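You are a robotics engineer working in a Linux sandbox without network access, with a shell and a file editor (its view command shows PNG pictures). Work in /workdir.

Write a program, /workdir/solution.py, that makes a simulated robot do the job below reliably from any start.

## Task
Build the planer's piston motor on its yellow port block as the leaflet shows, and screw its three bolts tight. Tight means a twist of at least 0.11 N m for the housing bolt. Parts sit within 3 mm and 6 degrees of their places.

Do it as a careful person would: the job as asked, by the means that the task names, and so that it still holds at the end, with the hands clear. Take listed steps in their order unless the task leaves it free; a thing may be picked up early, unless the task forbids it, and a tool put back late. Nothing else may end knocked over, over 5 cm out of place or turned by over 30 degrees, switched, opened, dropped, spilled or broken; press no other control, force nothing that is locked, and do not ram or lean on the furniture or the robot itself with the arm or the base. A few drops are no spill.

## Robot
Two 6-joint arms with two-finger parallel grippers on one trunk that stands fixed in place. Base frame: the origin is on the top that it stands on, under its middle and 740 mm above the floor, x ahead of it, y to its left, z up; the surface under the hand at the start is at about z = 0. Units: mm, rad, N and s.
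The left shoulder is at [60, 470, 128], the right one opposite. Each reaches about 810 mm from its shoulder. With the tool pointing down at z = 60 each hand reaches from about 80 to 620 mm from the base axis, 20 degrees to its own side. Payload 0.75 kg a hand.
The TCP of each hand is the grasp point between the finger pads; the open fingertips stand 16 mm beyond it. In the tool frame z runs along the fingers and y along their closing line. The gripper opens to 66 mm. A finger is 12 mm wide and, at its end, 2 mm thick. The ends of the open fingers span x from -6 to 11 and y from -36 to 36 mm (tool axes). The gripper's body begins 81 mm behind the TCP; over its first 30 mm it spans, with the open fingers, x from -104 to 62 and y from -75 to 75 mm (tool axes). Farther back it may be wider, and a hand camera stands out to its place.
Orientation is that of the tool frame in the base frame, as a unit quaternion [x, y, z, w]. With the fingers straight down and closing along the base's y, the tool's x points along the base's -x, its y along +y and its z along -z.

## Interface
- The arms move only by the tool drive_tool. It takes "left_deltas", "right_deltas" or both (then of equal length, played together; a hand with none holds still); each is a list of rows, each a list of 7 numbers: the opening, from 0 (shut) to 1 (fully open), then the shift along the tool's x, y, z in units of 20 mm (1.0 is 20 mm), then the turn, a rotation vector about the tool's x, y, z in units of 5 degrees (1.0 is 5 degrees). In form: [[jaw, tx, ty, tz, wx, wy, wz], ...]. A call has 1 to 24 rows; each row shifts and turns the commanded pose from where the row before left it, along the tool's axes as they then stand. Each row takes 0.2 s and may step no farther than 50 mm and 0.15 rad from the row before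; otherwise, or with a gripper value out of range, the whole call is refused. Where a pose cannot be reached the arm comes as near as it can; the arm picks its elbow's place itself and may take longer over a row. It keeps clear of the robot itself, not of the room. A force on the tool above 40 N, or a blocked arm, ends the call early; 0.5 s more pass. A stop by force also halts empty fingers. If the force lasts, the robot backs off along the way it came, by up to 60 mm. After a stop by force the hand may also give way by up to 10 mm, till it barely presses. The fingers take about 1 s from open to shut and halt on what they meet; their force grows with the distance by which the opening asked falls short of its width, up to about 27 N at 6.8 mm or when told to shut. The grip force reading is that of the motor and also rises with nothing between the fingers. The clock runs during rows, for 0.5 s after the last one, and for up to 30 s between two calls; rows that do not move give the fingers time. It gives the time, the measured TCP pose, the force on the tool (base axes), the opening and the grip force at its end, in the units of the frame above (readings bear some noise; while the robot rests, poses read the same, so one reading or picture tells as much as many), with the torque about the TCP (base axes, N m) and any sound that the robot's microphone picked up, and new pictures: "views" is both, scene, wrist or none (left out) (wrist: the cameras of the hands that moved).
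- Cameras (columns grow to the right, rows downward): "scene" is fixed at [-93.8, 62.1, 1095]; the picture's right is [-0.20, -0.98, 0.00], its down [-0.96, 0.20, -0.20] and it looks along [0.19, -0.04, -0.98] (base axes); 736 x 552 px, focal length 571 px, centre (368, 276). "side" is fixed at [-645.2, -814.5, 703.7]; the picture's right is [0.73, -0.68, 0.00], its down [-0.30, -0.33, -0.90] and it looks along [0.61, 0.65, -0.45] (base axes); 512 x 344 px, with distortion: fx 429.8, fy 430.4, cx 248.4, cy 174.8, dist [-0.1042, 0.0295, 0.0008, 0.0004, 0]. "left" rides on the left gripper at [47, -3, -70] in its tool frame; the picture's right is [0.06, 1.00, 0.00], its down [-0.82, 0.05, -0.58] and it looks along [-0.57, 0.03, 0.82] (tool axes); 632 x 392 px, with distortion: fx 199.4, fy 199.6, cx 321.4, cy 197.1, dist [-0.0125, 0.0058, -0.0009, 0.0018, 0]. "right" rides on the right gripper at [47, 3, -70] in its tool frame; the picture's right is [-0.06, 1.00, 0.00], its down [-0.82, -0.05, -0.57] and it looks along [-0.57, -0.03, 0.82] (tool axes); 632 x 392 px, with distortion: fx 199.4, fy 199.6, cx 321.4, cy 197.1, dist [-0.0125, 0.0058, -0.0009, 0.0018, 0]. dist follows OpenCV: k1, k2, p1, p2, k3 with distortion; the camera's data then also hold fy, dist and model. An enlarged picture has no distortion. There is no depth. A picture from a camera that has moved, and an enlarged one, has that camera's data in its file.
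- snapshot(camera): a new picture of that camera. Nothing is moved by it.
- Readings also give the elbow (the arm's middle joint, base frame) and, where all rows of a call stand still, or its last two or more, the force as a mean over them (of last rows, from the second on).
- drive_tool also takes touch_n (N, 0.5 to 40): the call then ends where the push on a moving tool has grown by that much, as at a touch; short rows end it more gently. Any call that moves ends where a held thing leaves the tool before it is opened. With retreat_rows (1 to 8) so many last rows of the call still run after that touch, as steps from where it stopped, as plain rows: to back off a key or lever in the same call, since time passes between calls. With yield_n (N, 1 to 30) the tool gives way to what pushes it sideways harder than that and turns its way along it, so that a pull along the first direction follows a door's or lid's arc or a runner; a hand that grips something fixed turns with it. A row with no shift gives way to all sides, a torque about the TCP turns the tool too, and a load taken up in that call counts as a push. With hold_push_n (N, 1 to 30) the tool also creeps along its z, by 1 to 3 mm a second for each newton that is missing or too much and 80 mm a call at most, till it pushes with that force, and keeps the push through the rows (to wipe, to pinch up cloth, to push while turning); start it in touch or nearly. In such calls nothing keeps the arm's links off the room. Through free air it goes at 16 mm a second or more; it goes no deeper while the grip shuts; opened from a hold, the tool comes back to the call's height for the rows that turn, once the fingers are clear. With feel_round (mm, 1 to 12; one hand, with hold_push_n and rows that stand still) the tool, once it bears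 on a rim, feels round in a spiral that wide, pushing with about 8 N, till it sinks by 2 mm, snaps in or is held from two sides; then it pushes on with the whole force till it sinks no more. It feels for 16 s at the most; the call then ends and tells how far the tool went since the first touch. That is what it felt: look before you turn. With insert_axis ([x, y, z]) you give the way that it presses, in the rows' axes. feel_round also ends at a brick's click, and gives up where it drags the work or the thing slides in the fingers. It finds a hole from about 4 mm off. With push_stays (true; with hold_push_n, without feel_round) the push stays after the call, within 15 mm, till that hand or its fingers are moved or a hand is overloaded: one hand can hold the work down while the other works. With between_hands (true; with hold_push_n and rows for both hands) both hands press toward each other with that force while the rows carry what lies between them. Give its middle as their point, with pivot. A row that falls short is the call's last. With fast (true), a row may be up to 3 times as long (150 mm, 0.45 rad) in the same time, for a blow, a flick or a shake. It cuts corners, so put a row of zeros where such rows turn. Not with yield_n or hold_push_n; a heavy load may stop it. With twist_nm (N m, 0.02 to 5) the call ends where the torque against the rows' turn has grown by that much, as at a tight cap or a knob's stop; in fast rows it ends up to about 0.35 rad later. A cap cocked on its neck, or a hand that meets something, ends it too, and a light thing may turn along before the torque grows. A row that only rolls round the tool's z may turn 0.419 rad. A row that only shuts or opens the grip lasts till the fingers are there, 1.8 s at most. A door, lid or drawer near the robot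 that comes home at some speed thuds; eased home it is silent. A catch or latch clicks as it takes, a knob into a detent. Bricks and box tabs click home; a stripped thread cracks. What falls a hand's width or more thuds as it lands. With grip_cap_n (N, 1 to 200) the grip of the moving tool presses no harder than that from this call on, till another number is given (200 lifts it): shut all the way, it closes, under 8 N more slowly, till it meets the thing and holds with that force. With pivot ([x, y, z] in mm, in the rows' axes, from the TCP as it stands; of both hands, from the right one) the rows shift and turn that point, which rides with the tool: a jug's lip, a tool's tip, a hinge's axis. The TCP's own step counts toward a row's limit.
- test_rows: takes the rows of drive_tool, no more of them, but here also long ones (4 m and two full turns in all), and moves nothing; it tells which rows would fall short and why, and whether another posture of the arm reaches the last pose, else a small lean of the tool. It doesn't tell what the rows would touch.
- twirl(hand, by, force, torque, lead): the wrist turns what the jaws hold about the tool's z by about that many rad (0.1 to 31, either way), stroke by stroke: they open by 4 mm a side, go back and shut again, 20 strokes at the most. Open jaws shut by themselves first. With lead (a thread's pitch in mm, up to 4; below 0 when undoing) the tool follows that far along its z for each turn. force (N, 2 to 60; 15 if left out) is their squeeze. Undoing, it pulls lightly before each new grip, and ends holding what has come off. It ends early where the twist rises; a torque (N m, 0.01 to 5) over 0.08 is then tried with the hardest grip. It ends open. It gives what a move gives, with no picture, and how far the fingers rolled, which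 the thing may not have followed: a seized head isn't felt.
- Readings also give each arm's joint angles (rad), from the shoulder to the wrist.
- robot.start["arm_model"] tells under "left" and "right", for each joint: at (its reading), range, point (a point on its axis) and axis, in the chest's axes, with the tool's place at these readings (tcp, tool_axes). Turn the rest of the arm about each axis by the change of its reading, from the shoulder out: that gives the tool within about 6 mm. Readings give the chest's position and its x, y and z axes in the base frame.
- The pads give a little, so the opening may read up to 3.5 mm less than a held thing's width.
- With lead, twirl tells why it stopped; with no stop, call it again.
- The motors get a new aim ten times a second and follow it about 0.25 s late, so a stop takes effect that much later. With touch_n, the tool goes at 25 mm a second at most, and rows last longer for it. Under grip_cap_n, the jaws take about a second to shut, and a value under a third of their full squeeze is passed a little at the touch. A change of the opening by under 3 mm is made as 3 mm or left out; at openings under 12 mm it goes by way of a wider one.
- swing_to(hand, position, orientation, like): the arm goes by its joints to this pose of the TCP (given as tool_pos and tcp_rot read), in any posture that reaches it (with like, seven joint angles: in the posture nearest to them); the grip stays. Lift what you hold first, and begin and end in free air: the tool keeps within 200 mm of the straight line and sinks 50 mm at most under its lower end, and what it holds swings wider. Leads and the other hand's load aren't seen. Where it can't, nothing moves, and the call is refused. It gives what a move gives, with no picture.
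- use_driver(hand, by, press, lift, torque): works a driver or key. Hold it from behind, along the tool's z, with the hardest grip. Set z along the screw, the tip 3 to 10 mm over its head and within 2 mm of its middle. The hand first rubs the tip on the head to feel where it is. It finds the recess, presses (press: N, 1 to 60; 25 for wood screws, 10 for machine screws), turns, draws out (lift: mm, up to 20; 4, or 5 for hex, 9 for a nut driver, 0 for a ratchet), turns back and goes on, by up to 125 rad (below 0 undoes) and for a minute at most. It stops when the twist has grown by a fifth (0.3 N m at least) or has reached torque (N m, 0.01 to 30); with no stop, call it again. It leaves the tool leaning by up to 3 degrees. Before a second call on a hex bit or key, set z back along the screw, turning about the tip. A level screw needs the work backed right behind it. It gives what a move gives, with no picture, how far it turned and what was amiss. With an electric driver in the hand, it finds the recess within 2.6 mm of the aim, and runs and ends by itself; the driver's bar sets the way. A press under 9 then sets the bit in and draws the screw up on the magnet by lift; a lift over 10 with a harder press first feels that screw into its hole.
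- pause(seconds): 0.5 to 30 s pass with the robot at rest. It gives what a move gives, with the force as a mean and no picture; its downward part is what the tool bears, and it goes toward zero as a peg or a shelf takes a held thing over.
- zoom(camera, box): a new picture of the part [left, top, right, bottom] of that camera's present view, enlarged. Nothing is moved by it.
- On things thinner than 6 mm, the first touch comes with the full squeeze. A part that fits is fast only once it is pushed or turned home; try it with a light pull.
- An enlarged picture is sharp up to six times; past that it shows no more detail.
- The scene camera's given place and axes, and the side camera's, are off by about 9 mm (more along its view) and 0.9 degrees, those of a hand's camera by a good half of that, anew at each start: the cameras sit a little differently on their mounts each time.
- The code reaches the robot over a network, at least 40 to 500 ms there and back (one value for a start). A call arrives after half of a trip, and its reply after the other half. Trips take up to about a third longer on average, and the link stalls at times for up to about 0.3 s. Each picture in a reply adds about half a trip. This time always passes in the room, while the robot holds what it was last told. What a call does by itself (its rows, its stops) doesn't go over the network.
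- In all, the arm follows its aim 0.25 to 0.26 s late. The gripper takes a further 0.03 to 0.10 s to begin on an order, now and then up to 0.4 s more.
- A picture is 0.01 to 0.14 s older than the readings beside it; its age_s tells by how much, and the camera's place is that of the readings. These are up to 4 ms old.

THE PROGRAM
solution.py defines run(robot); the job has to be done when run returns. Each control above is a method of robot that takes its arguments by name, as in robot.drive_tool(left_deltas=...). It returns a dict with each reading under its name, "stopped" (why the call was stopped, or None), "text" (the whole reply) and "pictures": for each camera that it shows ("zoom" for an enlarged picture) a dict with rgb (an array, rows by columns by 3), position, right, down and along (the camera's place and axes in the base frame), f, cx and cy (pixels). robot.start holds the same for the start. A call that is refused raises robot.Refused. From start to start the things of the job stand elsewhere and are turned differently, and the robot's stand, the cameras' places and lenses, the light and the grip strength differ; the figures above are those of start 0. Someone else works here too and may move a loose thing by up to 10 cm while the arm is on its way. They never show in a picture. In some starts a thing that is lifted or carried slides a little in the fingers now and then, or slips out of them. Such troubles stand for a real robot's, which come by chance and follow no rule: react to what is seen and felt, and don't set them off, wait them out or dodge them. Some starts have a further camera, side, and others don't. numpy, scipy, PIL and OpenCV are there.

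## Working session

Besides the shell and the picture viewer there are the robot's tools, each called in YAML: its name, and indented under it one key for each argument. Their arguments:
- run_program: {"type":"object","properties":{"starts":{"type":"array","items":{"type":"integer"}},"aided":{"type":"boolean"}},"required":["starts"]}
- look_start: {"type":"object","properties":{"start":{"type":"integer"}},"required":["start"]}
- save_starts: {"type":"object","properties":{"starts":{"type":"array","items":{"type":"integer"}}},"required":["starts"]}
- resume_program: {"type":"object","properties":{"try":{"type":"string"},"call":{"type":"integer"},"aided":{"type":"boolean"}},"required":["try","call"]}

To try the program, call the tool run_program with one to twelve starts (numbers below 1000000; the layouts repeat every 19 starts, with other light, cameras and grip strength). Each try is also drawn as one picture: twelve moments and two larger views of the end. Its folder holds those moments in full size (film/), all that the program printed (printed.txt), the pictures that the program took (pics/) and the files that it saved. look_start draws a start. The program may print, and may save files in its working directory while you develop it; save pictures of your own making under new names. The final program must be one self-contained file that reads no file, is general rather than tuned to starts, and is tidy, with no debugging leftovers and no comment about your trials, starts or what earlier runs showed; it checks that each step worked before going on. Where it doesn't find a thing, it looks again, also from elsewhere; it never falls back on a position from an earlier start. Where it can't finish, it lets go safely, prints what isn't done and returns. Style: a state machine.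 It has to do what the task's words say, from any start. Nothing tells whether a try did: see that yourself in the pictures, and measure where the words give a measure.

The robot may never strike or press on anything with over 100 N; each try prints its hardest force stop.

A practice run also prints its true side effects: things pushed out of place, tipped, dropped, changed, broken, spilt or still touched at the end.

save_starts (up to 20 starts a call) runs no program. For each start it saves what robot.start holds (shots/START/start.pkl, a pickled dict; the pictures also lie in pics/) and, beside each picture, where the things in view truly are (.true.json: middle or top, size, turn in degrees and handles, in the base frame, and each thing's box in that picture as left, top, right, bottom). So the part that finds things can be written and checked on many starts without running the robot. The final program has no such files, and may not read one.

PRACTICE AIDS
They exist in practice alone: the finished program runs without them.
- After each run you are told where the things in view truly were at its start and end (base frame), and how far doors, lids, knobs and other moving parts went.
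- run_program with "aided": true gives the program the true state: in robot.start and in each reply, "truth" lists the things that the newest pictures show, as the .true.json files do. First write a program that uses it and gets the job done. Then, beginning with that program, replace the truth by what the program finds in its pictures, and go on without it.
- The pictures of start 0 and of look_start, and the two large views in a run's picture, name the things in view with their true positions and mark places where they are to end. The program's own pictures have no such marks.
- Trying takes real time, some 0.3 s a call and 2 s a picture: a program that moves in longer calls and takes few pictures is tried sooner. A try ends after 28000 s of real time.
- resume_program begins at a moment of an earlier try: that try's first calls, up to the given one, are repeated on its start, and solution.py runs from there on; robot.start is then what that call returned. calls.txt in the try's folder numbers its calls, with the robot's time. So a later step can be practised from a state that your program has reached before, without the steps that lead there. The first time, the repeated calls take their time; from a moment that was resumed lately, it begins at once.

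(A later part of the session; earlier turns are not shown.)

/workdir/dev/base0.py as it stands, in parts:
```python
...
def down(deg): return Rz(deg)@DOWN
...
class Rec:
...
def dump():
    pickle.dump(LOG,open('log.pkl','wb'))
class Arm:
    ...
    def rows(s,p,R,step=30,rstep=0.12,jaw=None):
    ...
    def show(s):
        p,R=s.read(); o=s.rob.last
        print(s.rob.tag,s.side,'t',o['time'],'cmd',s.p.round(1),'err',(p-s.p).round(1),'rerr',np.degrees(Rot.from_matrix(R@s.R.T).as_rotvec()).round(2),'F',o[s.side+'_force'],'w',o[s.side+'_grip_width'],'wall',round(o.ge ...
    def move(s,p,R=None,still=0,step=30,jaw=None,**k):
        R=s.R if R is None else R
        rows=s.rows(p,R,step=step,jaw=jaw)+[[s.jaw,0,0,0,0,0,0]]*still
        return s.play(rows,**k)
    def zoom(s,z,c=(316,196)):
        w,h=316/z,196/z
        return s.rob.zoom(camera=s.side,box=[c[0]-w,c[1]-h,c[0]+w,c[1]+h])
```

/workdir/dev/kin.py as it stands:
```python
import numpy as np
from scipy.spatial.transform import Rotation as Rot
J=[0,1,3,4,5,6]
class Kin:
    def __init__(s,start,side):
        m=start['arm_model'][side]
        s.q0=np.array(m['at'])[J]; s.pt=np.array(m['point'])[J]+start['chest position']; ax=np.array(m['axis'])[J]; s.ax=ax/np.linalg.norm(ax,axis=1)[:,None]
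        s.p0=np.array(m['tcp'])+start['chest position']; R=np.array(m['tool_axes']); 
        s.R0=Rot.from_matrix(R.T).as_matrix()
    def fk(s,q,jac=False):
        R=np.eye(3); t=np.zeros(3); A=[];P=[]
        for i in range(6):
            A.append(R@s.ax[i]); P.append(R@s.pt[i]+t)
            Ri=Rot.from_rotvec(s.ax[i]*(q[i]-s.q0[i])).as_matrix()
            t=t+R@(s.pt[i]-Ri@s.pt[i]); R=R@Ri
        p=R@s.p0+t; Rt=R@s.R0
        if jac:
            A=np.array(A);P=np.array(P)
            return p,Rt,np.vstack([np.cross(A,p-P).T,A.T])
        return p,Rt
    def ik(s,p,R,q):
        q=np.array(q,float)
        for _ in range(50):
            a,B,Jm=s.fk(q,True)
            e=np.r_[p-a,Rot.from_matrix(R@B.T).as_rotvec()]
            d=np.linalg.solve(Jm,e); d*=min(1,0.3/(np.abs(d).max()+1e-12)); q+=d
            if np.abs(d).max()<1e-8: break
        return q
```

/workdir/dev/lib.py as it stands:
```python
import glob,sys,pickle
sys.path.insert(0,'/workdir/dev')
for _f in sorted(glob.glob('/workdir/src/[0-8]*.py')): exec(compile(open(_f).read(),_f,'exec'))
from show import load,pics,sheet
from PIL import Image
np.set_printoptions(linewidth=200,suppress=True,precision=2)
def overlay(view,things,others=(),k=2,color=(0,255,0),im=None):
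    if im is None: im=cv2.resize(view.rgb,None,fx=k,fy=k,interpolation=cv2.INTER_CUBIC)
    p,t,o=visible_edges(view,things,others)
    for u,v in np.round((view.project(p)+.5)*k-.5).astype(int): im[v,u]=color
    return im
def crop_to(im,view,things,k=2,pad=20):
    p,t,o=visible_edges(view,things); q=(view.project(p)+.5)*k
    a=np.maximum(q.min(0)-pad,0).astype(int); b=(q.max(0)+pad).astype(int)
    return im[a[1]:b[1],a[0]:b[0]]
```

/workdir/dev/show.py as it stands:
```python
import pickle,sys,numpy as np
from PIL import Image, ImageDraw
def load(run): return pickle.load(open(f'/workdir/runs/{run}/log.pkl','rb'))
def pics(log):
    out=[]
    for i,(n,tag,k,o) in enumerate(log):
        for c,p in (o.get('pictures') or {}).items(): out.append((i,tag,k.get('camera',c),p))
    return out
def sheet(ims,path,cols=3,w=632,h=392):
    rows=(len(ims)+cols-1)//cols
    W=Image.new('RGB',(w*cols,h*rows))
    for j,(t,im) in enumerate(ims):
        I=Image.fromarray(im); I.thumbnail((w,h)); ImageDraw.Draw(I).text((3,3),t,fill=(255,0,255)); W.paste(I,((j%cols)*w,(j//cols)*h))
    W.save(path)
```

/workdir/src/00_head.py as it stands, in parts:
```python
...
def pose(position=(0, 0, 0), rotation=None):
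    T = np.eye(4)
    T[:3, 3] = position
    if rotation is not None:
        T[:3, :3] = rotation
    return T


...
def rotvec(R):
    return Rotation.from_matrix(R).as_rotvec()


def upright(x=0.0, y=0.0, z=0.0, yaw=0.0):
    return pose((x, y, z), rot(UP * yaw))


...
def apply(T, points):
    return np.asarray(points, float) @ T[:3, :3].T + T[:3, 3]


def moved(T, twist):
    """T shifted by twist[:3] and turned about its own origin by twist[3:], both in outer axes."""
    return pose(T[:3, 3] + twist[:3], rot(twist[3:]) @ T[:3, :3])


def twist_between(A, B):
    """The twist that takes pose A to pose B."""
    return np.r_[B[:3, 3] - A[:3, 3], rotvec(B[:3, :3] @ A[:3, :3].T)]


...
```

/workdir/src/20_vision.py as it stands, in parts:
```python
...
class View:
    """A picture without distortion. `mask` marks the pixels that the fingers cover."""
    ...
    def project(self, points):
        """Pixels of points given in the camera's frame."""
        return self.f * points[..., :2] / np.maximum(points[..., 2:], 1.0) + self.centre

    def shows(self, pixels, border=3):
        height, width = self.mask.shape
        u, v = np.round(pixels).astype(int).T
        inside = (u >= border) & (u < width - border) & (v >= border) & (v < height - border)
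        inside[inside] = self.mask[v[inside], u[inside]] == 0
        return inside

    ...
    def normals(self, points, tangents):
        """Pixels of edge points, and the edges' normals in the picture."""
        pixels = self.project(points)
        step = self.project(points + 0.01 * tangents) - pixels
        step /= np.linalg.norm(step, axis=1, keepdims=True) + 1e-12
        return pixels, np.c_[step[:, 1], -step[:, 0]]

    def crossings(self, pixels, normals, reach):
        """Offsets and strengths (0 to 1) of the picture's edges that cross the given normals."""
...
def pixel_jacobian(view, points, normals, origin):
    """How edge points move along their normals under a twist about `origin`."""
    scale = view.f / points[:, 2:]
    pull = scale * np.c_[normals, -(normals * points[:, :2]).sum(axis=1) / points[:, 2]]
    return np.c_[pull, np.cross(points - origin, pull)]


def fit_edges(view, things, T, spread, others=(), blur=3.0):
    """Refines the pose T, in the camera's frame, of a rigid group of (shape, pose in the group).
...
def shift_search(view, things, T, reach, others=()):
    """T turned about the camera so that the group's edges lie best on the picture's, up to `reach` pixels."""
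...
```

View /tmp/a.png

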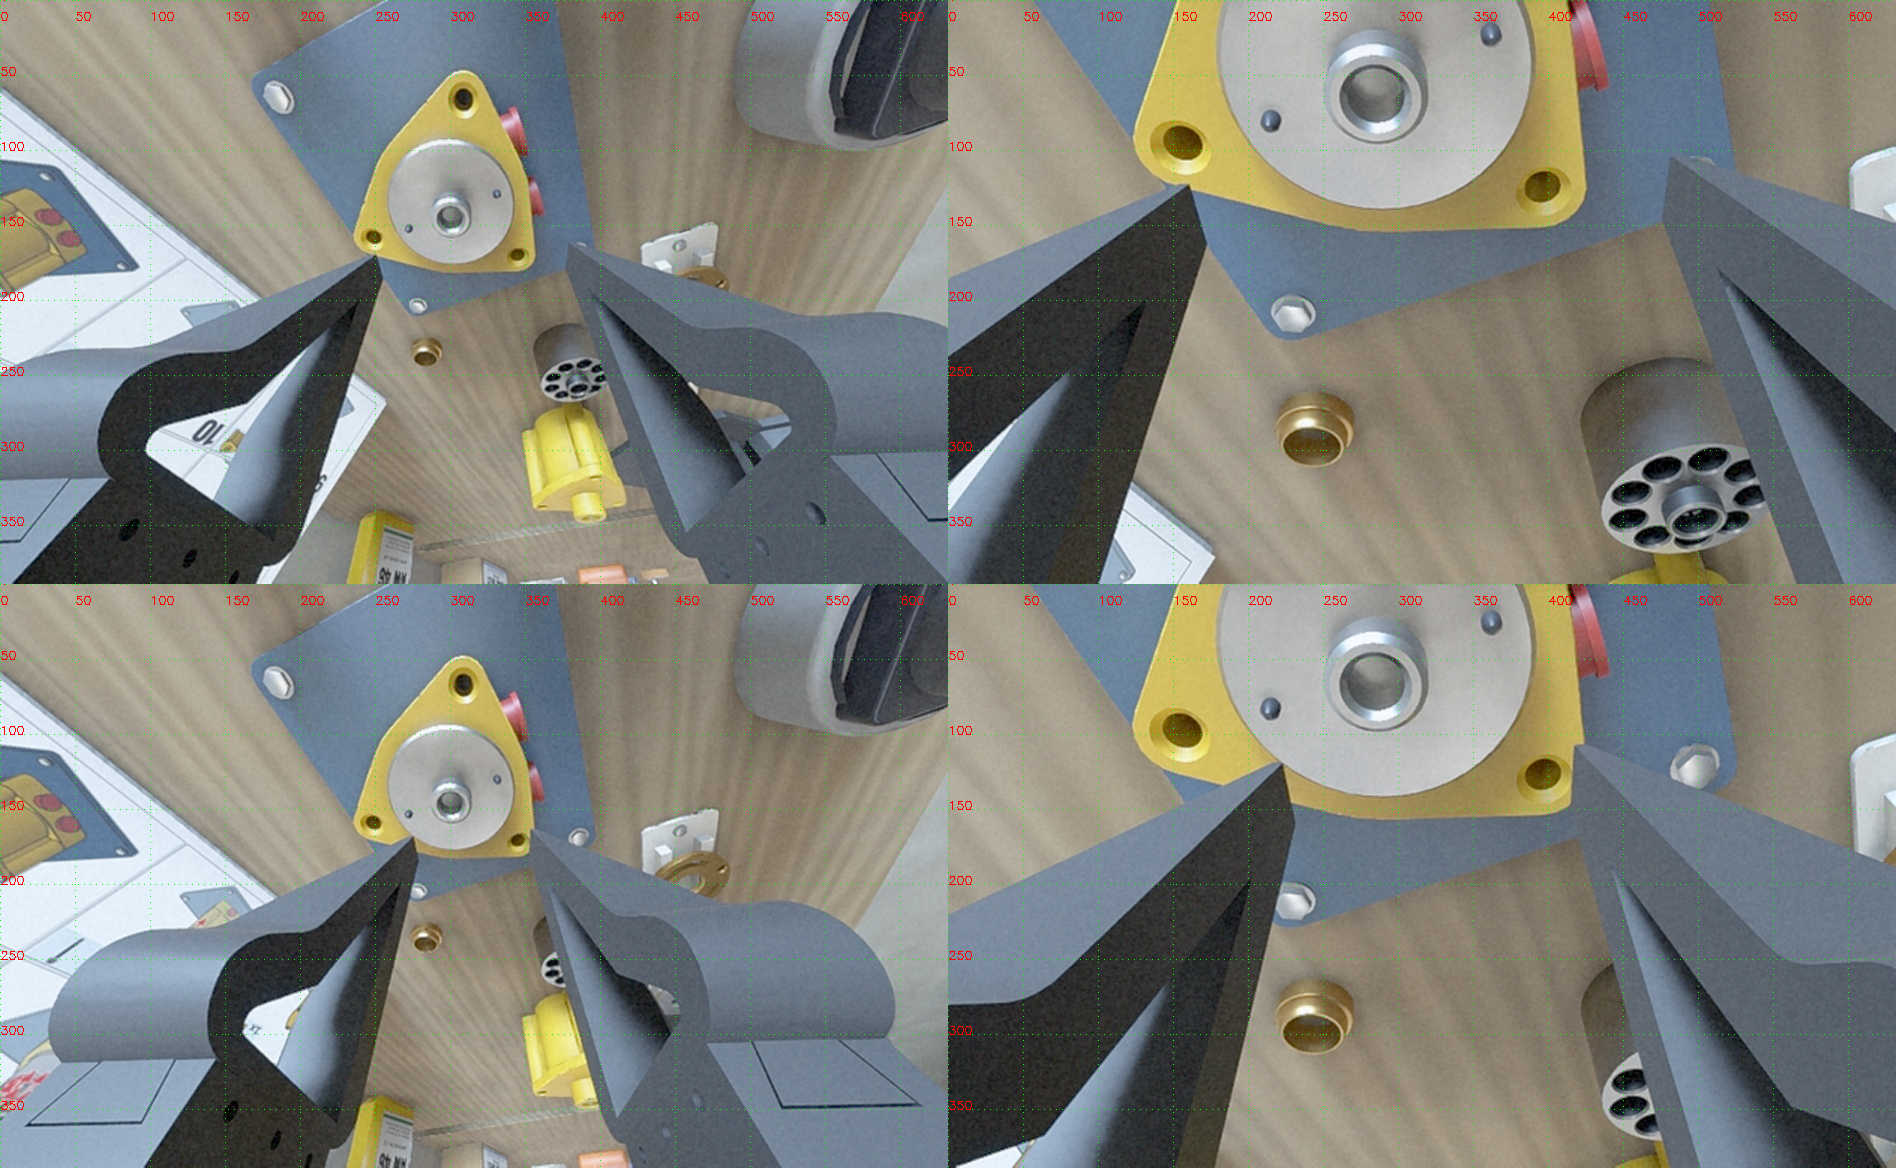

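```bash
cd /workdir/dev; cat > a5.py <<'EOF'
from lib import *
from scipy.optimize import least_squares
log=load('003_start0'); P={i:p for i,t,c,p in pics(log)}
def tool(o,h): return pose(o[h+'_tool_pos'],Rotation.from_quat(o[h+'_tcp_rot']).as_matrix())
def undist(p):
    K=np.array([[p['f'],0,p['cx']-.5],[0,p['fy'],p['cy']-.5],[0,0,1]]); K2=K.copy(); K2[1,1]=p['f']
    q=dict(p); q['rgb']=cv2.undistort(p['rgb'],K,np.array(p['dist']),None,K2); return q
starts=[pickle.load(open(f'../shots/{s}/start.pkl','rb')) for s in range(19)]
XN={}
for h in ('left','right'):
    Xs=[inv(tool(st,h))@View(st['pictures'][h]).given for st in starts]
    XN[h]=pose(np.median([X[:3,3] for X in Xs],0),Rotation.from_matrix([X[:3,:3] for X in Xs]).mean().as_matrix()); print(h,XN[h][:3,3],rotvec(XN[h][:3,:3]).round(4).tolist())
# manual: right camera, picture 96/99 (zoom 1)
v=View(P[96]); X=XN['right']
obs=[((6,-33,16),(251,170)),((-6,-33,16),(255,185.5)),((6,33,16),(380,162.5)),((-6,33,16),(377.5,179))]
s=least_squares(lambda t:np.concatenate([v.project(apply(inv(moved(X,np.r_[t,0,0,0])),np.array(p,float)))+.5-q for p,q in obs]),np.zeros(3)); print(s.x,s.fun)
X=moved(X,np.r_[s.x,0,0,0])
def ray(q): return X[:3,:3]@np.r_[(np.array(q)-.5-v.centre)/v.f,1]
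def tri(qa,qb,dy):
    a,b=ray(qa),ray(qb); t=np.linalg.lstsq(np.c_[a,-b],-np.array([0,dy,0.]),rcond=None)[0]; return X[:3,3]+a*t[0]
for n,qa,qb in [('fillet',(160,232),(222,229)),('bulge',(65,292),(138,287)),('root',(75,319),(143,313)),('hole1',(86,352),(154,348)),('hole2',(127,372),(184,370)),('notch',(237,201),(267,199)),('outer',(88,228),(155,226))]:
    print(n,tri(qa,qb,13))
for n,qa,qb in [('fillet',(463,217),(412,220)),('bulge',(557,280),(473,277)),('root',(553,304),(472,302)),('outerbulge',(632,300),(595,297)),('far',(452,360),(407,358))]:
    print(n,tri(qa,qb,-13))
for q in [(160,232),(130,235),(90,248),(65,290),(75,318),(200,352),(190,372),(172,385)]:
    d=ray(q); print(q,X[:3,3]+d*(-33-X[1,3])/d[1])
pickle.dump(XN,open('xn.pkl','wb'))
EOF
python3 a5.py
```

```text
left [ 46.86  -2.7  -69.33] [-0.4898, -0.4611, 1.4593]
right [ 46.96   2.6  -69.53] [-0.4696, -0.4978, 1.5741]
[ 3.7   2.26 -5.59] [-0.46 -2.17  1.17  1.87 -0.26 -1.68 -0.39  2.23]
fillet [ 23.14 -29.51 -46.31]
bulge [ 19.89 -41.14 -56.79]
root [ 13.06 -43.35 -58.18]
hole1 [  7.97 -41.47 -61.79]
hole2 [ -4.34 -41.35 -61.83]
notch [  2.29 -33.08  -7.56]
outer [ 26.94 -40.01 -48.37]
fillet [ 14.67  40.01 -36.8 ]
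bulge [ 18.99  41.44 -57.03]
root [ 14.59  41.93 -58.67]
outerbulge [-32.84 120.49 -36.43]
far [-25.09  39.91 -55.49]
(160, 232) [ 20.35 -33.   -43.38]
(130, 235) [ 24.85 -33.   -48.56]
(90, 248) [ 27.94 -33.   -54.28]
(65, 290) [ 25.56 -33.   -59.86]
(75, 318) [ 21.25 -33.   -61.73]
(200, 352) [-16.01 -33.   -54.92]
(190, 372) [-15.08 -33.   -59.48]
(172, 385) [ -9.77 -33.   -63.01]
```

```bash
cd /workdir/dev; cat > a6.py <<'EOF'
from lib import *
from scipy.optimize import least_squares
log=load('003_start0'); P={i:p for i,t,c,p in pics(log)}
def undist(p):
    K=np.array([[p['f'],0,p['cx']-.5],[0,p['fy'],p['cy']-.5],[0,0,1]]); K2=K.copy(); K2[1,1]=p['f']
    q=dict(p); q['rgb']=cv2.undistort(p['rgb'],K,np.array(p['dist']),None,K2); return q
starts=[pickle.load(open(f'../shots/{s}/start.pkl','rb')) for s in range(19)]
XN=pickle.load(open('xn.pkl','rb'))
# g: xa, xb, za, zb, y0, thick, near slope x, near slope y, far slope x, far slope y, outer slope x, outer slope y
g=np.array([8,-7,16,16,0,1.5,0.25,0.0,-0.13,0.0,0.3,0.2])
def lines(g,w):
    xa,xb,za,zb,y0,th,nx,ny,fx,fy,ox,oy=g; y=w/2+y0
    A=np.array([xa,y,za]);B=np.array([xb,y,zb]);A2=A+[0,th,0]
    segs=[(A,B,24),(B,B+45*np.array([fx,fy,-1]),45),(A,A+45*np.array([nx,ny,-1]),30),(A2,A2+45*np.array([ox,oy,-1]),45),(A,A2,3)]
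    p=[];t=[]
    for a,b,n in segs:
        for s in (1,-1):
            m=np.array([1,s,1]); p.append((a+(b-a)*((np.arange(n)+.5)/n)[:,None])*m); t.append(np.tile((b-a)/np.linalg.norm(b-a)*m,(n,1)))
    return np.vstack(p),np.vstack(t)
class F:
    def __init__(s,g,w): s.p,s.t=lines(g,w)
    def contours(s,eye): return s.p,s.t
    def hides(s,p,e,k): return np.zeros(len(p),bool)
cams=[];views=[]
for s,st in enumerate(starts):
    for h in ('left','right'):
        cams.append(h); views.append((len(cams)-1,View(undist(st['pictures'][h])),66.))
for i in (96,97,99,100,102,103): views.append((1,View(P[i]),log[i-1][3].get('right_grip_width') or log[i-2][3]['right_grip_width']))
for i in (9,10,41,44,48,52,56): views.append((0,View(P[i]),66.))
# init per camera by trying depths
T=[]
for c,h in enumerate(cams):
    v=views[c][1]; best=None
    for dz in (-9,-6,-3,0,3,6,9):
        T0=inv(XN[h]); T0[2,3]+=dz
        th=[(F(g,66),np.eye(4))]
        T1=shift_search(v,th,T0,20); T1=pose(T1[:3,3],T0[:3,:3])
        f=fit_edges(v,th,T1,[5,5,5,.01,.01,.01],blur=3)
        if best is None or f.support>best.support: best=f
    T.append(best.T)
for it,sig in enumerate((3,3,2,2,1.4,1,1,.8,.8)):
    n=len(g)+6*len(cams); H=np.zeros((n,n)); b=np.zeros(n); sup=[]
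    for c,v,w in views:
        p,t=lines(g,w); pc=apply(T[c],p); px,nr=v.normals(pc,t@T[c][:3,:3].T); ok=v.shows(px)
        off,st=v.crossings(px,nr,int(2.5*sig+2)); vo=st*np.exp(-.5*(off/sig)**2); tot=vo.sum(1); pull=(vo*off).sum(1)/(tot+1e-9); wt=ok*tot/(tot+.25)/sig**2
        J=np.zeros((len(p),n)); Jp=pixel_jacobian(v,pc,nr,T[c][:3,3]); J[:,len(g)+6*c:len(g)+6*c+6]=Jp
        for k in range(len(g)):
            e=np.zeros(len(g)); e[k]=1e-4; J[:,k]=(((lines(g+e,w)[0]-p)/1e-4)@T[c][:3,:3].T*Jp[:,:3]).sum(1)
        H+=J.T@(J*wt[:,None]); b+=J.T@(wt*pull); sup.append(vo.max(1)[ok].mean())
    for c,h in enumerate(cams):
        sl=slice(len(g)+6*c,len(g)+6*c+6); K=np.diag(1/np.array([3,3,4,.007,.007,.007])**2)
        # prior on the camera's own place
        p=T[c][:3,3]; A=np.eye(6); A[:3,3:]=np.array([[0,-p[2],p[1]],[p[2],0,-p[0]],[-p[1],p[0],0]])
        K=A.T@K@A; H[sl,sl]+=K; b[sl]+=K@twist_between(T[c],inv(XN[h]))
    H[np.arange(len(g)),np.arange(len(g))]+=1e-3
    d=np.linalg.solve(H,b); g=g+d[:len(g)]
    for c in range(len(cams)): T[c]=moved(T[c],d[len(g)+6*c:len(g)+6*c+6])
    print(sig,g.round(3).tolist(),np.mean(sup))
E=np.array([twist_between(XN[h],inv(T[c])) for c,h in enumerate(cams)]); E[:,3:]/=DEG
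print(E.mean(0),E.std(0),np.abs(E).max(0),E[:2],np.array(sup))
sheet([('',overlay(v,[(F(g,w),T[c])],k=1.5)) for c,v,w in (views[39],views[43],views[45],views[5])],'/tmp/a.png',2,948,584)
EOF
python3 a6.py
```

```text
3 [8.919, -3.987, 14.913, 12.948, 0.228, 0.548, 0.235, 0.008, -0.235, 0.037, 0.246, 0.308] 0.6557901208930434
3 [7.835, -3.341, 19.125, 16.701, 0.274, -0.563, 0.224, 0.028, -0.294, 0.067, 0.216, 0.408] 0.7077894092078404
2 [8.015, -2.583, 18.975, 18.161, 0.042, -0.442, 0.199, 0.068, -0.341, 0.092, 0.193, 0.474] 0.7178900434279905
2 [8.131, -2.442, 18.611, 18.244, -0.007, -0.273, 0.188, 0.09, -0.351, 0.097, 0.187, 0.491] 0.7546438449787495
1.4 [8.043, -2.345, 18.346, 18.231, -0.045, 0.425, 0.187, 0.101, -0.354, 0.098, 0.19, 0.481] 0.747363686363634
1 [7.901, -2.295, 18.173, 18.26, -0.055, 1.115, 0.191, 0.104, -0.353, 0.098, 0.195, 0.465] 0.7474577665801988
1 [7.86, -2.272, 18.118, 18.233, -0.054, 1.352, 0.193, 0.105, -0.353, 0.098, 0.196, 0.458] 0.7684310869385905
0.8 [7.816, -2.257, 18.114, 18.205, -0.054, 1.511, 0.194, 0.105, -0.353, 0.098, 0.198, 0.454] 0.7590556411572561
0.8 [7.805, -2.253, 18.122, 18.206, -0.055, 1.55, 0.194, 0.105, -0.353, 0.098, 0.198, 0.453] 0.7625775356900566
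[ 0.01 -0.63 -0.01 -0.01 -0.    0.03] [4.07 2.95 5.01 0.31 0.28 0.39] [9.04 6.55 9.57 1.11 0.81 1.56] [[-0.42  5.13 -7.05  0.17 -0.16 -0.02]
 [ 6.97  2.17 -3.04 -0.17 -0.46  0.07]] [0.79 0.77 0.81 0.8  0.8  0.8  0.84 0.81 0.8  0.8  0.83 0.46 0.79 0.82 0.83 0.81 0.81 0.77 0.8  0.81 0.81 0.77 0.75 0.77 0.8  0.83 0.83 0.84 0.81 0.73 0.84 0.78 0.8  0.81 0.8  0.72 0.77 0.3  0.7
 0.67 0.66 0.67 0.66 0.65 0.78 0.79 0.77 0.77 0.72 0.77 0.77]
```

View /tmp/a.png

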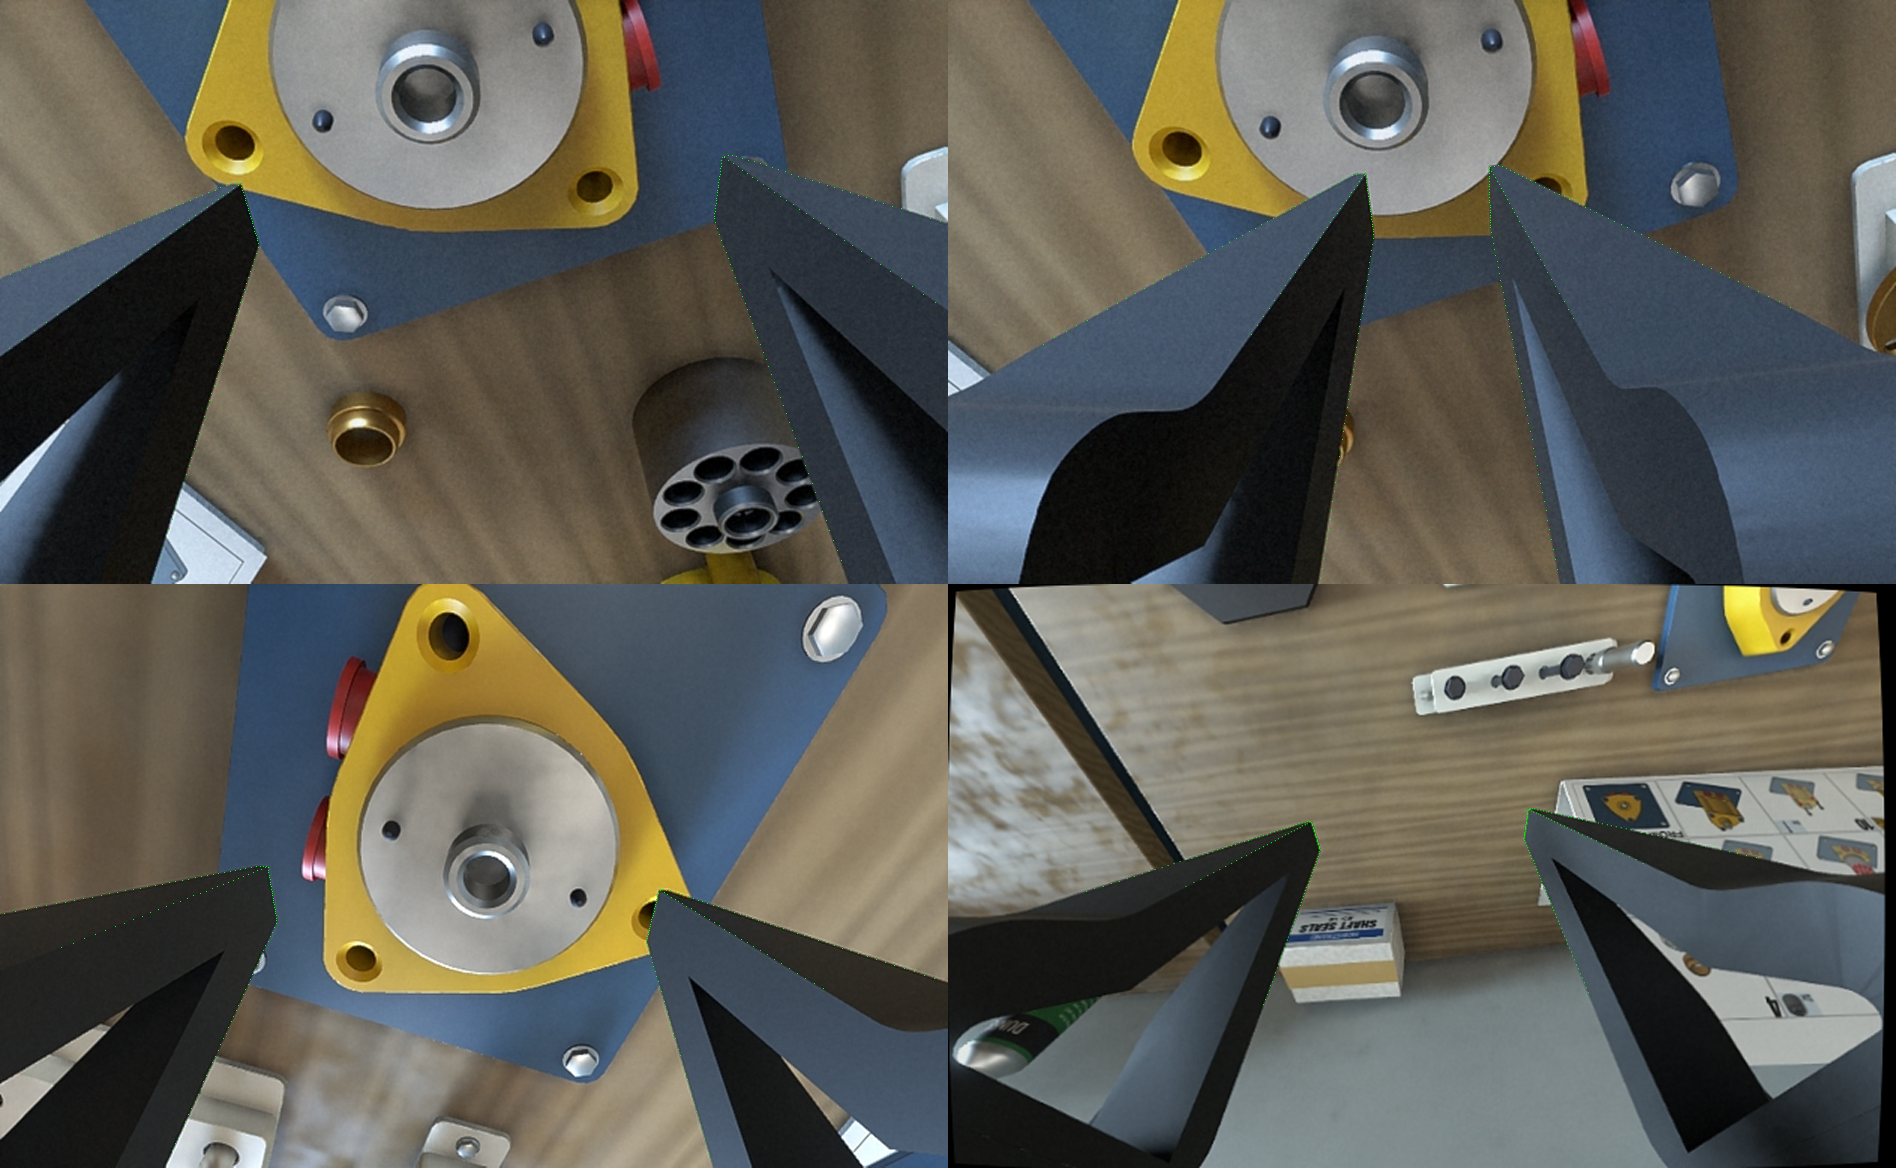

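```bash
cd /workdir
cat > dev/e2.py <<'EOF'
def run(robot):
    rob=Rec(robot)
    try: main(rob)
    finally: dump()
class JArm(Arm):
    def sync(s,p,R):
        s.K=Kin(s.rob.start,s.side)
        o=s.rob.swing_to(hand=s.side,position=[float(v) for v in p],orientation=Rot.from_matrix(R).as_quat().tolist())
        s.p=np.array(p,float); s.R=R; s.show()
    def q(s): return np.array(s.rob.last[s.side+'_joint angles'])[J]
    def qc(s): return s.K.ik(s.p,s.R,s.q())
    def goq(s,q,still=0,**k):
        p,R=s.K.fk(q); return s.move(p,R,still=still,**k)
def main(rob):
    for side,yaw in (('left',-73),('right',73)):
        A=JArm(rob,side); sg=1 if side=='left' else -1
        rob.tag='sync'; A.sync([300,sg*330,260],down(yaw/2))
        rob.tag='go'; A.move([210,0,200],down(yaw)); A.move([210,0,125],still=2)
        q0=A.qc(); amp=np.array([3,9,6,4,4,3])*1e-3
        for k in [1,2,3,4,5,4,3,2,1,0,-1,-2,-3,-4,-5,-4,-3,-2,-1,0,1,2,3,4]:
            rob.tag='tri'; A.goq(q0+k*amp*np.array([1,1,-1,1,1,1]),still=1,show=False); A.zoom(1.5,(316,140))
        for k in range(3):
            rob.tag='creep'; rob.pause(seconds=2); A.zoom(1.5,(316,140))
        rob.tag='away'; A.move([210,0,220],down(yaw)); A.move([280,sg*400,280],down(0))
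EOF
cat dev/base0.py dev/kin.py dev/e2.py > solution.py
```

```text
(no output)
```

run_program:
  starts: [0,1,2]

```text
start 0: the program ran to its end; ended at 129 s after 118 calls; force stops 0; side effects: none; picture: runs/004_start0/film.png
truly, at the start (base frame, mm): valve plate middle [75.0, 145.0, 16.0], turned -70.0 degrees; cylinder barrel middle [175.0, 179.0, 24.0], turned -86.0 degrees; ball guide middle [295.0, 129.0, 7.0], turned -108.0 degrees; piston retainer middle [75.0, 235.0, 15.0], turned -90.0 degrees; motor piston middle [59.0, -169.0, 29.0], turned -90.0 degrees; motor piston middle [59.0, -215.0, 29.0], turned -90.0 degrees; motor piston middle [59.0, -261.0, 29.0], turned -90.0 degrees; motor piston middle [105.0, -169.0, 29.0], turned -90.0 degrees; motor piston middle [105.0, -215.0, 29.0], turned -90.0 degrees; motor piston middle [105.0, -261.0, 29.0], turned -90.0 degrees; motor piston middle [151.0, -169.0, 29.0], turned -90.0 degrees; motor piston middle [151.0, -215.0, 29.0], turned -90.0 degrees; motor piston middle [151.0, -261.0, 29.0], turned -90.0 degrees; drive shaft middle [250.0, -166.0, 58.0], turned -90.0 degrees; thrust plate middle [75.0, 325.0, 16.0], turned -90.0 degrees; motor housing middle [210.0, 320.0, 49.0], turned -80.0 degrees
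truly, at the end (base frame, mm): valve plate middle [75.0, 145.0, 16.0], turned -70.0 degrees; cylinder barrel middle [175.0, 179.0, 24.0], turned -86.0 degrees; ball guide middle [295.0, 129.0, 7.0], turned -108.0 degrees; piston retainer middle [75.0, 235.0, 15.0], turned -90.0 degrees; motor piston middle [59.0, -169.0, 29.0], turned -90.0 degrees; motor piston middle [59.0, -215.0, 29.0], turned -90.0 degrees; motor piston middle [59.0, -261.0, 29.0], turned -90.0 degrees; motor piston middle [105.0, -169.0, 29.0], turned -90.0 degrees; motor piston middle [105.0, -215.0, 29.0], turned -90.0 degrees; motor piston middle [105.0, -261.0, 29.0], turned -90.0 degrees; motor piston middle [151.0, -169.0, 29.0], turned -90.0 degrees; motor piston middle [151.0, -215.0, 29.0], turned -90.0 degrees; motor piston middle [151.0, -261.0, 29.0], turned -90.0 degrees; drive shaft middle [250.0, -166.0, 58.0], turned -90.0 degrees; thrust plate middle [75.0, 325.0, 16.0], turned -90.0 degrees; motor housing middle [210.0, 320.0, 49.0], turned -80.0 degrees
sync left t 1.5 cmd [300. 330. 260.] err [ 5.4 -1.6 -7.6] rerr [0.76 1.2  0.61] F [4.9, -2.4, 1.4] w 66.0 wall 0.8
go left t 5.0 cmd [210.   0. 200.] err [ 3.6  2.2 -6.5] rerr [1.03 0.24 0.25] F [-2.0, 4.6, -1.3] w 66.0 wall 1.78
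go left t 6.8 cmd [210.   0. 125.] err [ 2.9 -1.2 -2. ] rerr [ 0.41 -0.02 -0.01] F [0.3, 0.2, 1.9] w 66.0 wall 1.01
away left t 61.0 cmd [210.   0. 220.] err [ -1.7  -2.2 -15.8] rerr [ 1.78  0.68 -0.01] F [-1.8, 6.3, -2.8] w 66.0 wall 1.04
away left t 64.7 cmd [280. 400. 280.] err [ 3.1 -5.4 -4.5] rerr [ 0.46  0.8  -0.23] F [5.2, -1.5, 2.5] w 66.0 wall 2.13
sync right t 66.2 cmd [ 300. -330.  260.] err [ 2.6  1.6 -6.7] rerr [-0.83  1.42 -0.25] F [4.1, 2.4, 3.2] w 66.0 wall 0.88
go right t 69.5 cmd [210.   0. 200.] err [ 2.4 -4.  -6.8] rerr [-0.87  0.21 -0.5 ] F [-2.4, -7.7, -3.3] w 66.0 wall 2.2
go right t 71.4 cmd [210.   0. 125.] err [ 0.9 -3.3 -3.8] rerr [-0.39  0.14 -0.25] F [0.6, 1.4, 2.5] w 66.0 wall 0.99
away right t 125.2 cmd [210.   0. 220.] err [ -1.1   1.1 -25.5] rerr [-2.81  0.91  0.01] F [-1.2, -2.6, -3.3] w 66.0 wall 1.01
away right t 128.8 cmd [ 280. -400.  280.] err [ 1.9  3.6 -3.3] rerr [-0.34  0.92  0.11] F [3.9, 1.1, 2.8] w 66.0 wall 2.02

start 1: the program ran to its end; ended at 105 s after 118 calls; force stops 0; side effects: none; picture: runs/004_start1/film.png
truly, at the start (base frame, mm): valve plate middle [75.0, 145.0, 16.0], turned -70.0 degrees; cylinder barrel middle [180.0, 167.0, 24.0], turned -102.0 degrees; ball guide middle [262.0, 170.0, 7.0], turned -65.0 degrees; piston retainer middle [75.0, 235.0, 15.0], turned -90.0 degrees; motor piston middle [59.0, -169.0, 29.0], turned -90.0 degrees; motor piston middle [59.0, -215.0, 29.0], turned -90.0 degrees; motor piston middle [59.0, -261.0, 29.0], turned -90.0 degrees; motor piston middle [105.0, -169.0, 29.0], turned -90.0 degrees; motor piston middle [105.0, -215.0, 29.0], turned -90.0 degrees; motor piston middle [105.0, -261.0, 29.0], turned -90.0 degrees; motor piston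 middle [151.0, -169.0, 29.0], turned -90.0 degrees; motor piston middle [151.0, -215.0, 29.0], turned -90.0 degrees; motor piston middle [151.0, -261.0, 29.0], turned -90.0 degrees; drive shaft middle [250.0, -166.0, 58.0], turned -90.0 degrees; thrust plate middle [75.0, 325.0, 16.0], turned -90.0 degrees; motor housing middle [226.0, 285.0, 49.0], turned -89.0 degrees
truly, at the end (base frame, mm): valve plate middle [75.0, 145.0, 16.0], turned -70.0 degrees; cylinder barrel middle [180.0, 167.0, 24.0], turned -102.0 degrees; ball guide middle [262.0, 170.0, 7.0], turned -65.0 degrees; piston retainer middle [75.0, 235.0, 15.0], turned -90.0 degrees; motor piston middle [59.0, -169.0, 29.0], turned -90.0 degrees; motor piston middle [59.0, -215.0, 29.0], turned -90.0 degrees; motor piston middle [59.0, -261.0, 29.0], turned -90.0 degrees; motor piston middle [105.0, -169.0, 29.0], turned -90.0 degrees; motor piston middle [105.0, -215.0, 29.0], turned -90.0 degrees; motor piston middle [105.0, -261.0, 29.0], turned -90.0 degrees; motor piston middle [151.0, -169.0, 29.0], turned -90.0 degrees; motor piston middle [151.0, -215.0, 29.0], turned -90.0 degrees; motor piston middle [151.0, -261.0, 29.0], turned -90.0 degrees; drive shaft middle [250.0, -166.0, 58.0], turned -90.0 degrees; thrust plate middle [75.0, 325.0, 16.0], turned -90.0 degrees; motor housing middle [226.0, 285.0, 49.0], turned -89.0 degrees
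sync left t 1.4 cmd [300. 330. 260.] err [ 3.7 -1.1 -6.4] rerr [0.94 1.38 0.39] F [3.6, -2.4, 3.1] w 66.0 wall 0.81
go left t 4.6 cmd [210.   0. 200.] err [ 0.9  2.1 -7.7] rerr [0.94 0.3  0.57] F [-2.7, 8.3, -3.9] w 66.0 wall 1.88
go left t 6.3 cmd [210.   0. 125.] err [ 0.9  0.1 -1.2] rerr [0.32 0.05 0.15] F [1.6, -1.5, 2.9] w 66.0 wall 0.92
away left t 49.0 cmd [210.   0. 220.] err [ -1.1  -0.7 -19.3] rerr [ 2.36  0.68 -0.01] F [-1.7, 4.4, -3.0] w 66.0 wall 0.84
away left t 52.5 cmd [280. 400. 280.] err [ 3.1 -3.2 -5.5] rerr [ 0.34  1.15 -0.46] F [3.8, -1.0, 2.1] w 66.0 wall 1.86
sync right t 53.8 cmd [ 300. -330.  260.] err [ 1.6 -0.2 -2.6] rerr [-0.43  0.58 -0.5 ] F [2.3, 1.0, 2.8] w 66.0 wall 0.85
go right t 56.9 cmd [210.   0. 200.] err [-0.4 -2.9 -7.3] rerr [-0.87  0.21 -0.5 ] F [-2.6, -6.7, -2.1] w 66.0 wall 1.67
go right t 58.6 cmd [210.   0. 125.] err [ 0.4 -0.1 -3. ] rerr [-0.3   0.21 -0.41] F [1.3, 1.2, 1.9] w 66.0 wall 0.89
away right t 101.2 cmd [210.   0. 220.] err [ -1.5   1.2 -20.6] rerr [-2.22  1.07 -0.25] F [-1.1, -3.2, -2.9] w 66.0 wall 1.31
away right t 104.7 cmd [ 280. -400.  280.] err [ 3.1  2.3 -5.1] rerr [-0.46  1.26  0.34] F [3.4, 1.2, 1.4] w 66.0 wall 2.55

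start 2: the program ran to its end; ended at 98 s after 118 calls; force stops 0; side effects: none; picture: runs/004_start2/film.png
truly, at the start (base frame, mm): valve plate middle [75.0, 145.0, 16.0], turned -70.0 degrees; cylinder barrel middle [161.0, 146.0, 24.0], turned -96.0 degrees; ball guide middle [236.0, 163.0, 7.0], turned -112.0 degrees; piston retainer middle [75.0, 235.0, 15.0], turned -90.0 degrees; motor piston middle [59.0, -169.0, 29.0], turned -90.0 degrees; motor piston middle [59.0, -215.0, 29.0], turned -90.0 degrees; motor piston middle [59.0, -261.0, 29.0], turned -90.0 degrees; motor piston middle [105.0, -169.0, 29.0], turned -90.0 degrees; motor piston middle [105.0, -215.0, 29.0], turned -90.0 degrees; motor piston middle [105.0, -261.0, 29.0], turned -90.0 degrees; motor piston middle [151.0, -169.0, 29.0], turned -90.0 degrees; motor piston middle [151.0, -215.0, 29.0], turned -90.0 degrees; motor piston middle [151.0, -261.0, 29.0], turned -90.0 degrees; drive shaft middle [250.0, -166.0, 58.0], turned -90.0 degrees; thrust plate middle [75.0, 325.0, 16.0], turned -90.0 degrees; motor housing middle [286.0, 265.0, 49.0], turned -102.0 degrees
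truly, at the end (base frame, mm): valve plate middle [75.0, 145.0, 16.0], turned -70.0 degrees; cylinder barrel middle [161.0, 146.0, 24.0], turned -96.0 degrees; ball guide middle [236.0, 163.0, 7.0], turned -112.0 degrees; piston retainer middle [75.0, 235.0, 15.0], turned -90.0 degrees; motor piston middle [59.0, -169.0, 29.0], turned -90.0 degrees; motor piston middle [59.0, -215.0, 29.0], turned -90.0 degrees; motor piston middle [59.0, -261.0, 29.0], turned -90.0 degrees; motor piston middle [105.0, -169.0, 29.0], turned -90.0 degrees; motor piston middle [105.0, -215.0, 29.0], turned -90.0 degrees; motor piston middle [105.0, -261.0, 29.0], turned -90.0 degrees; motor piston middle [151.0, -169.0, 29.0], turned -90.0 degrees; motor piston middle [151.0, -215.0, 29.0], turned -90.0 degrees; motor piston middle [151.0, -261.0, 29.0], turned -90.0 degrees; drive shaft middle [250.0, -166.0, 58.0], turned -90.0 degrees; thrust plate middle [75.0, 325.0, 16.0], turned -90.0 degrees; motor housing middle [286.0, 265.0, 49.0], turned -102.0 degrees
sync left t 1.4 cmd [300. 330. 260.] err [ 4.  -0.7 -5.9] rerr [0.86 1.52 0.5 ] F [4.3, -1.3, 3.1] w 66.1 wall 0.75
go left t 4.4 cmd [210.   0. 200.] err [ 0.4  3.2 -6.8] rerr [0.94 0.3  0.25] F [-2.1, 7.1, -4.1] w 66.1 wall 1.54
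go left t 6.1 cmd [210.   0. 125.] err [ 0.8  0.6 -0.2] rerr [0.39 0.14 0.25] F [0.1, -1.6, 2.3] w 66.1 wall 0.85
away left t 45.4 cmd [210.   0. 220.] err [ -0.1  -1.  -22.7] rerr [ 2.24  0.91 -0.17] F [-0.8, 2.1, -3.4] w 66.1 wall 1.16
away left t 48.9 cmd [280. 400. 280.] err [ 4.9 -3.7 -6.6] rerr [ 0.46  0.8  -0.23] F [2.9, -1.8, 1.7] w 66.1 wall 2.09
sync right t 50.1 cmd [ 300. -330.  260.] err [ 0.6 -0.4 -2.1] rerr [-0.43  0.58 -0.5 ] F [1.6, 1.3, 2.2] w 66.1 wall 1.07
go right t 53.2 cmd [210.   0. 200.] err [ 0.3 -2.9 -5.7] rerr [-0.94  0.3  -0.57] F [-3.2, -7.6, -3.8] w 66.1 wall 1.58
go right t 54.8 cmd [210.   0. 125.] err [ 0.7  0.6 -3.2] rerr [-0.39  0.14 -0.25] F [0.3, -0.6, 1.3] w 66.1 wall 0.8
away right t 94.4 cmd [210.   0. 220.] err [ -0.2   2.  -14.3] rerr [-1.6   0.81 -0.25] F [-2.2, -4.8, -2.5] w 66.1 wall 0.8
away right t 97.8 cmd [ 280. -400.  280.] err [ 1.5  3.6 -4.7] rerr [-0.46  1.26  0.11] F [3.5, 1.7, 1.8] w 66.1 wall 1.91
```

```bash
cd /workdir; ls -l --time-style=full-iso runs/*/log.pkl
```

```text
-rw-r--r-- 1 agent agent 32454512 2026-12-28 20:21:12.858176489 +0000 runs/003_start0/log.pkl
-rw-r--r-- 1 agent agent 43227671 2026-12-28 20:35:27.762207735 +0000 runs/004_start0/log.pkl
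-rw-r--r-- 1 agent agent 43227463 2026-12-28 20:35:19.606207437 +0000 runs/004_start1/log.pkl
-rw-r--r-- 1 agent agent 43227607 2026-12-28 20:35:11.662207146 +0000 runs/004_start2/log.pkl
```

```bash
cd /workdir/dev; cat > a7.py <<'EOF'
from lib import *
from kin import Kin,J
XN=pickle.load(open('xn.pkl','rb'))
def tool(o,h): return pose(o[h+'_tool_pos'],Rotation.from_quat(o[h+'_tcp_rot']).as_matrix())
out={}
for run in ('004_start0','004_start1','004_start2'):
  log=load(run); st=log[0][3]
  for side in ('left','right'):
    K=Kin(st,side); rows=[]; D=None
    for n,tag,k,o in log[1:]:
        if n=='swing_to' and k['hand']==side: p=np.array(k['position']); R=Rotation.from_quat(k['orientation']).as_matrix()
        if n=='drive_tool' and side+'_deltas' in k:
            for r in k[side+'_deltas']: p=p+R@np.array(r[1:4])*20; R=R@rot(np.radians(5)*np.array(r[4:]))
        if side+'_tool_pos' in o: last=o
        if n=='zoom' and k['camera']==side:
            q=np.array(last[side+'_joint angles'])[J]; qc=K.ik(p,R,q)
            v=View(o['pictures']['zoom']); th=[(BLOCK,np.eye(4))]
            T=inv(v.given)@upright(210,0,0)
            if D is None: T=shift_search(v,th,T,v.f*.15); F=fit_edges(v,th,T,[10,10,10,.1,.1,.1],blur=8)
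            else: F=fit_edges(v,th,D@T,[10,10,10,.1,.1,.1],blur=5)
            D=F.T@inv(T)
            W=upright(210,0,0)@inv(F.T)@inv(XN[side]); qt=K.ik(W[:3,3],W[:3,:3],q)
            G=v.given@inv(XN[side]); qg=K.ik(G[:3,3],G[:3,:3],q)
            rows.append(np.r_[qc,q,qt,qg,W[:3,3],F.support])
    out[run,side]=np.array(rows)
pickle.dump(out,open('tri.pkl','wb'))
EOF
python3 a7.py; cat > plot.py <<'EOF'
import numpy as np, cv2
def plot(series,w=320,h=260,title='',lim=None):
    im=np.full((h,w,3),255,'u1'); X=np.concatenate([s[0] for s in series]);Y=np.concatenate([s[1] for s in series])
    x0,x1,y0,y1=lim or (X.min(),X.max()+1e-9,Y.min(),Y.max()+1e-9)
    f=lambda x,y:(int(30+(x-x0)/(x1-x0)*(w-40)),int(h-20-(y-y0)/(y1-y0)*(h-40)))
    if y0<0<y1: cv2.line(im,f(x0,0),f(x1,0),(200,200,200))
    if x0<0<x1: cv2.line(im,f(0,y0),f(0,y1),(200,200,200))
    cols=[(200,0,0),(0,0,200),(0,150,0),(200,120,0),(150,0,150),(0,150,150)]*9
    for s,c in zip(series,cols):
        P=[f(*p) for p in zip(s[0],s[1])]
        if len(s)<3:
            for a,b in zip(P,P[1:]): cv2.line(im,a,b,c,1,cv2.LINE_AA)
        for a in P: cv2.circle(im,a,2,c,-1)
    for t,p in ((title,(60,12)),('%.1f'%y1,(0,22)),('%.1f'%y0,(0,h-22)),('%.1f'%x0,(25,h-4)),('%.1f'%x1,(w-45,h-4))): cv2.putText(im,t,p,0,.4,(0,0,0))
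    return im
EOF
python3 -c "
import pickle,numpy as np
from plot import plot
from PIL import Image
np.set_printoptions(linewidth=200,suppress=True,precision=1)
o=pickle.load(open('tri.pkl','rb')); R=[]
for key in list(o)[:4]:
    a=o[key]*1000; r=[]
    for j in range(6):
        c=a[9,j]; off=np.mean(a[:,12+j]-a[:,6+j])
        r.append(plot([(a[:,j]-c,a[:,6+j]-c),(a[:,j]-c,a[:,12+j]-c-off),(a[:,j]-c,a[:,18+j]-c)],title=f'{key[0][-1]} {key[1]} j{j} off {off:.0f}'))
    R.append(np.hstack(r))
for key in o: a=o[key]*1000; print(key,np.mean(a[:,12:18]-a[:,6:12],0),np.std(a[:,12:18]-a[:,18:24],0),a[:,-1].min())
Image.fromarray(np.vstack(R)).save('/tmp/a.png')
"
```

```text
('004_start0', 'left') [-31.  -17.8   3.1  40.5  18.5 -40.2] [0.5 0.8 1.4 0.9 0.9 0.9] 456.234028729215
('004_start0', 'right') [ -2.2 -55.9  64.2  44.4 -47.8   2.4] [ 6.5 10.3 20.1  7.1 19.9  7.7] 114.52248873706203
('004_start1', 'left') [-15.5 -27.1  28.7  30.7   2.6 -59.6] [0.4 0.7 1.3 0.8 1.  0.7] 444.8728814803171
('004_start1', 'right') [-23.6 -29.6  16.9  25.3  35.7  -8.4] [ 5.1 10.9 21.6  9.7 23.1  2.4] 274.09783857639354
('004_start2', 'left') [-18.   14.5 -19.5  50.5  12.8 -66.1] [0.7 0.4 0.8 1.  0.6 1. ] 438.3716468659784
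('004_start2', 'right') [-31.4   5.7 -15.5  58.8  46.3  74.7] [0.4 0.6 1.  0.4 0.8 0.4] 481.5911783687293
```

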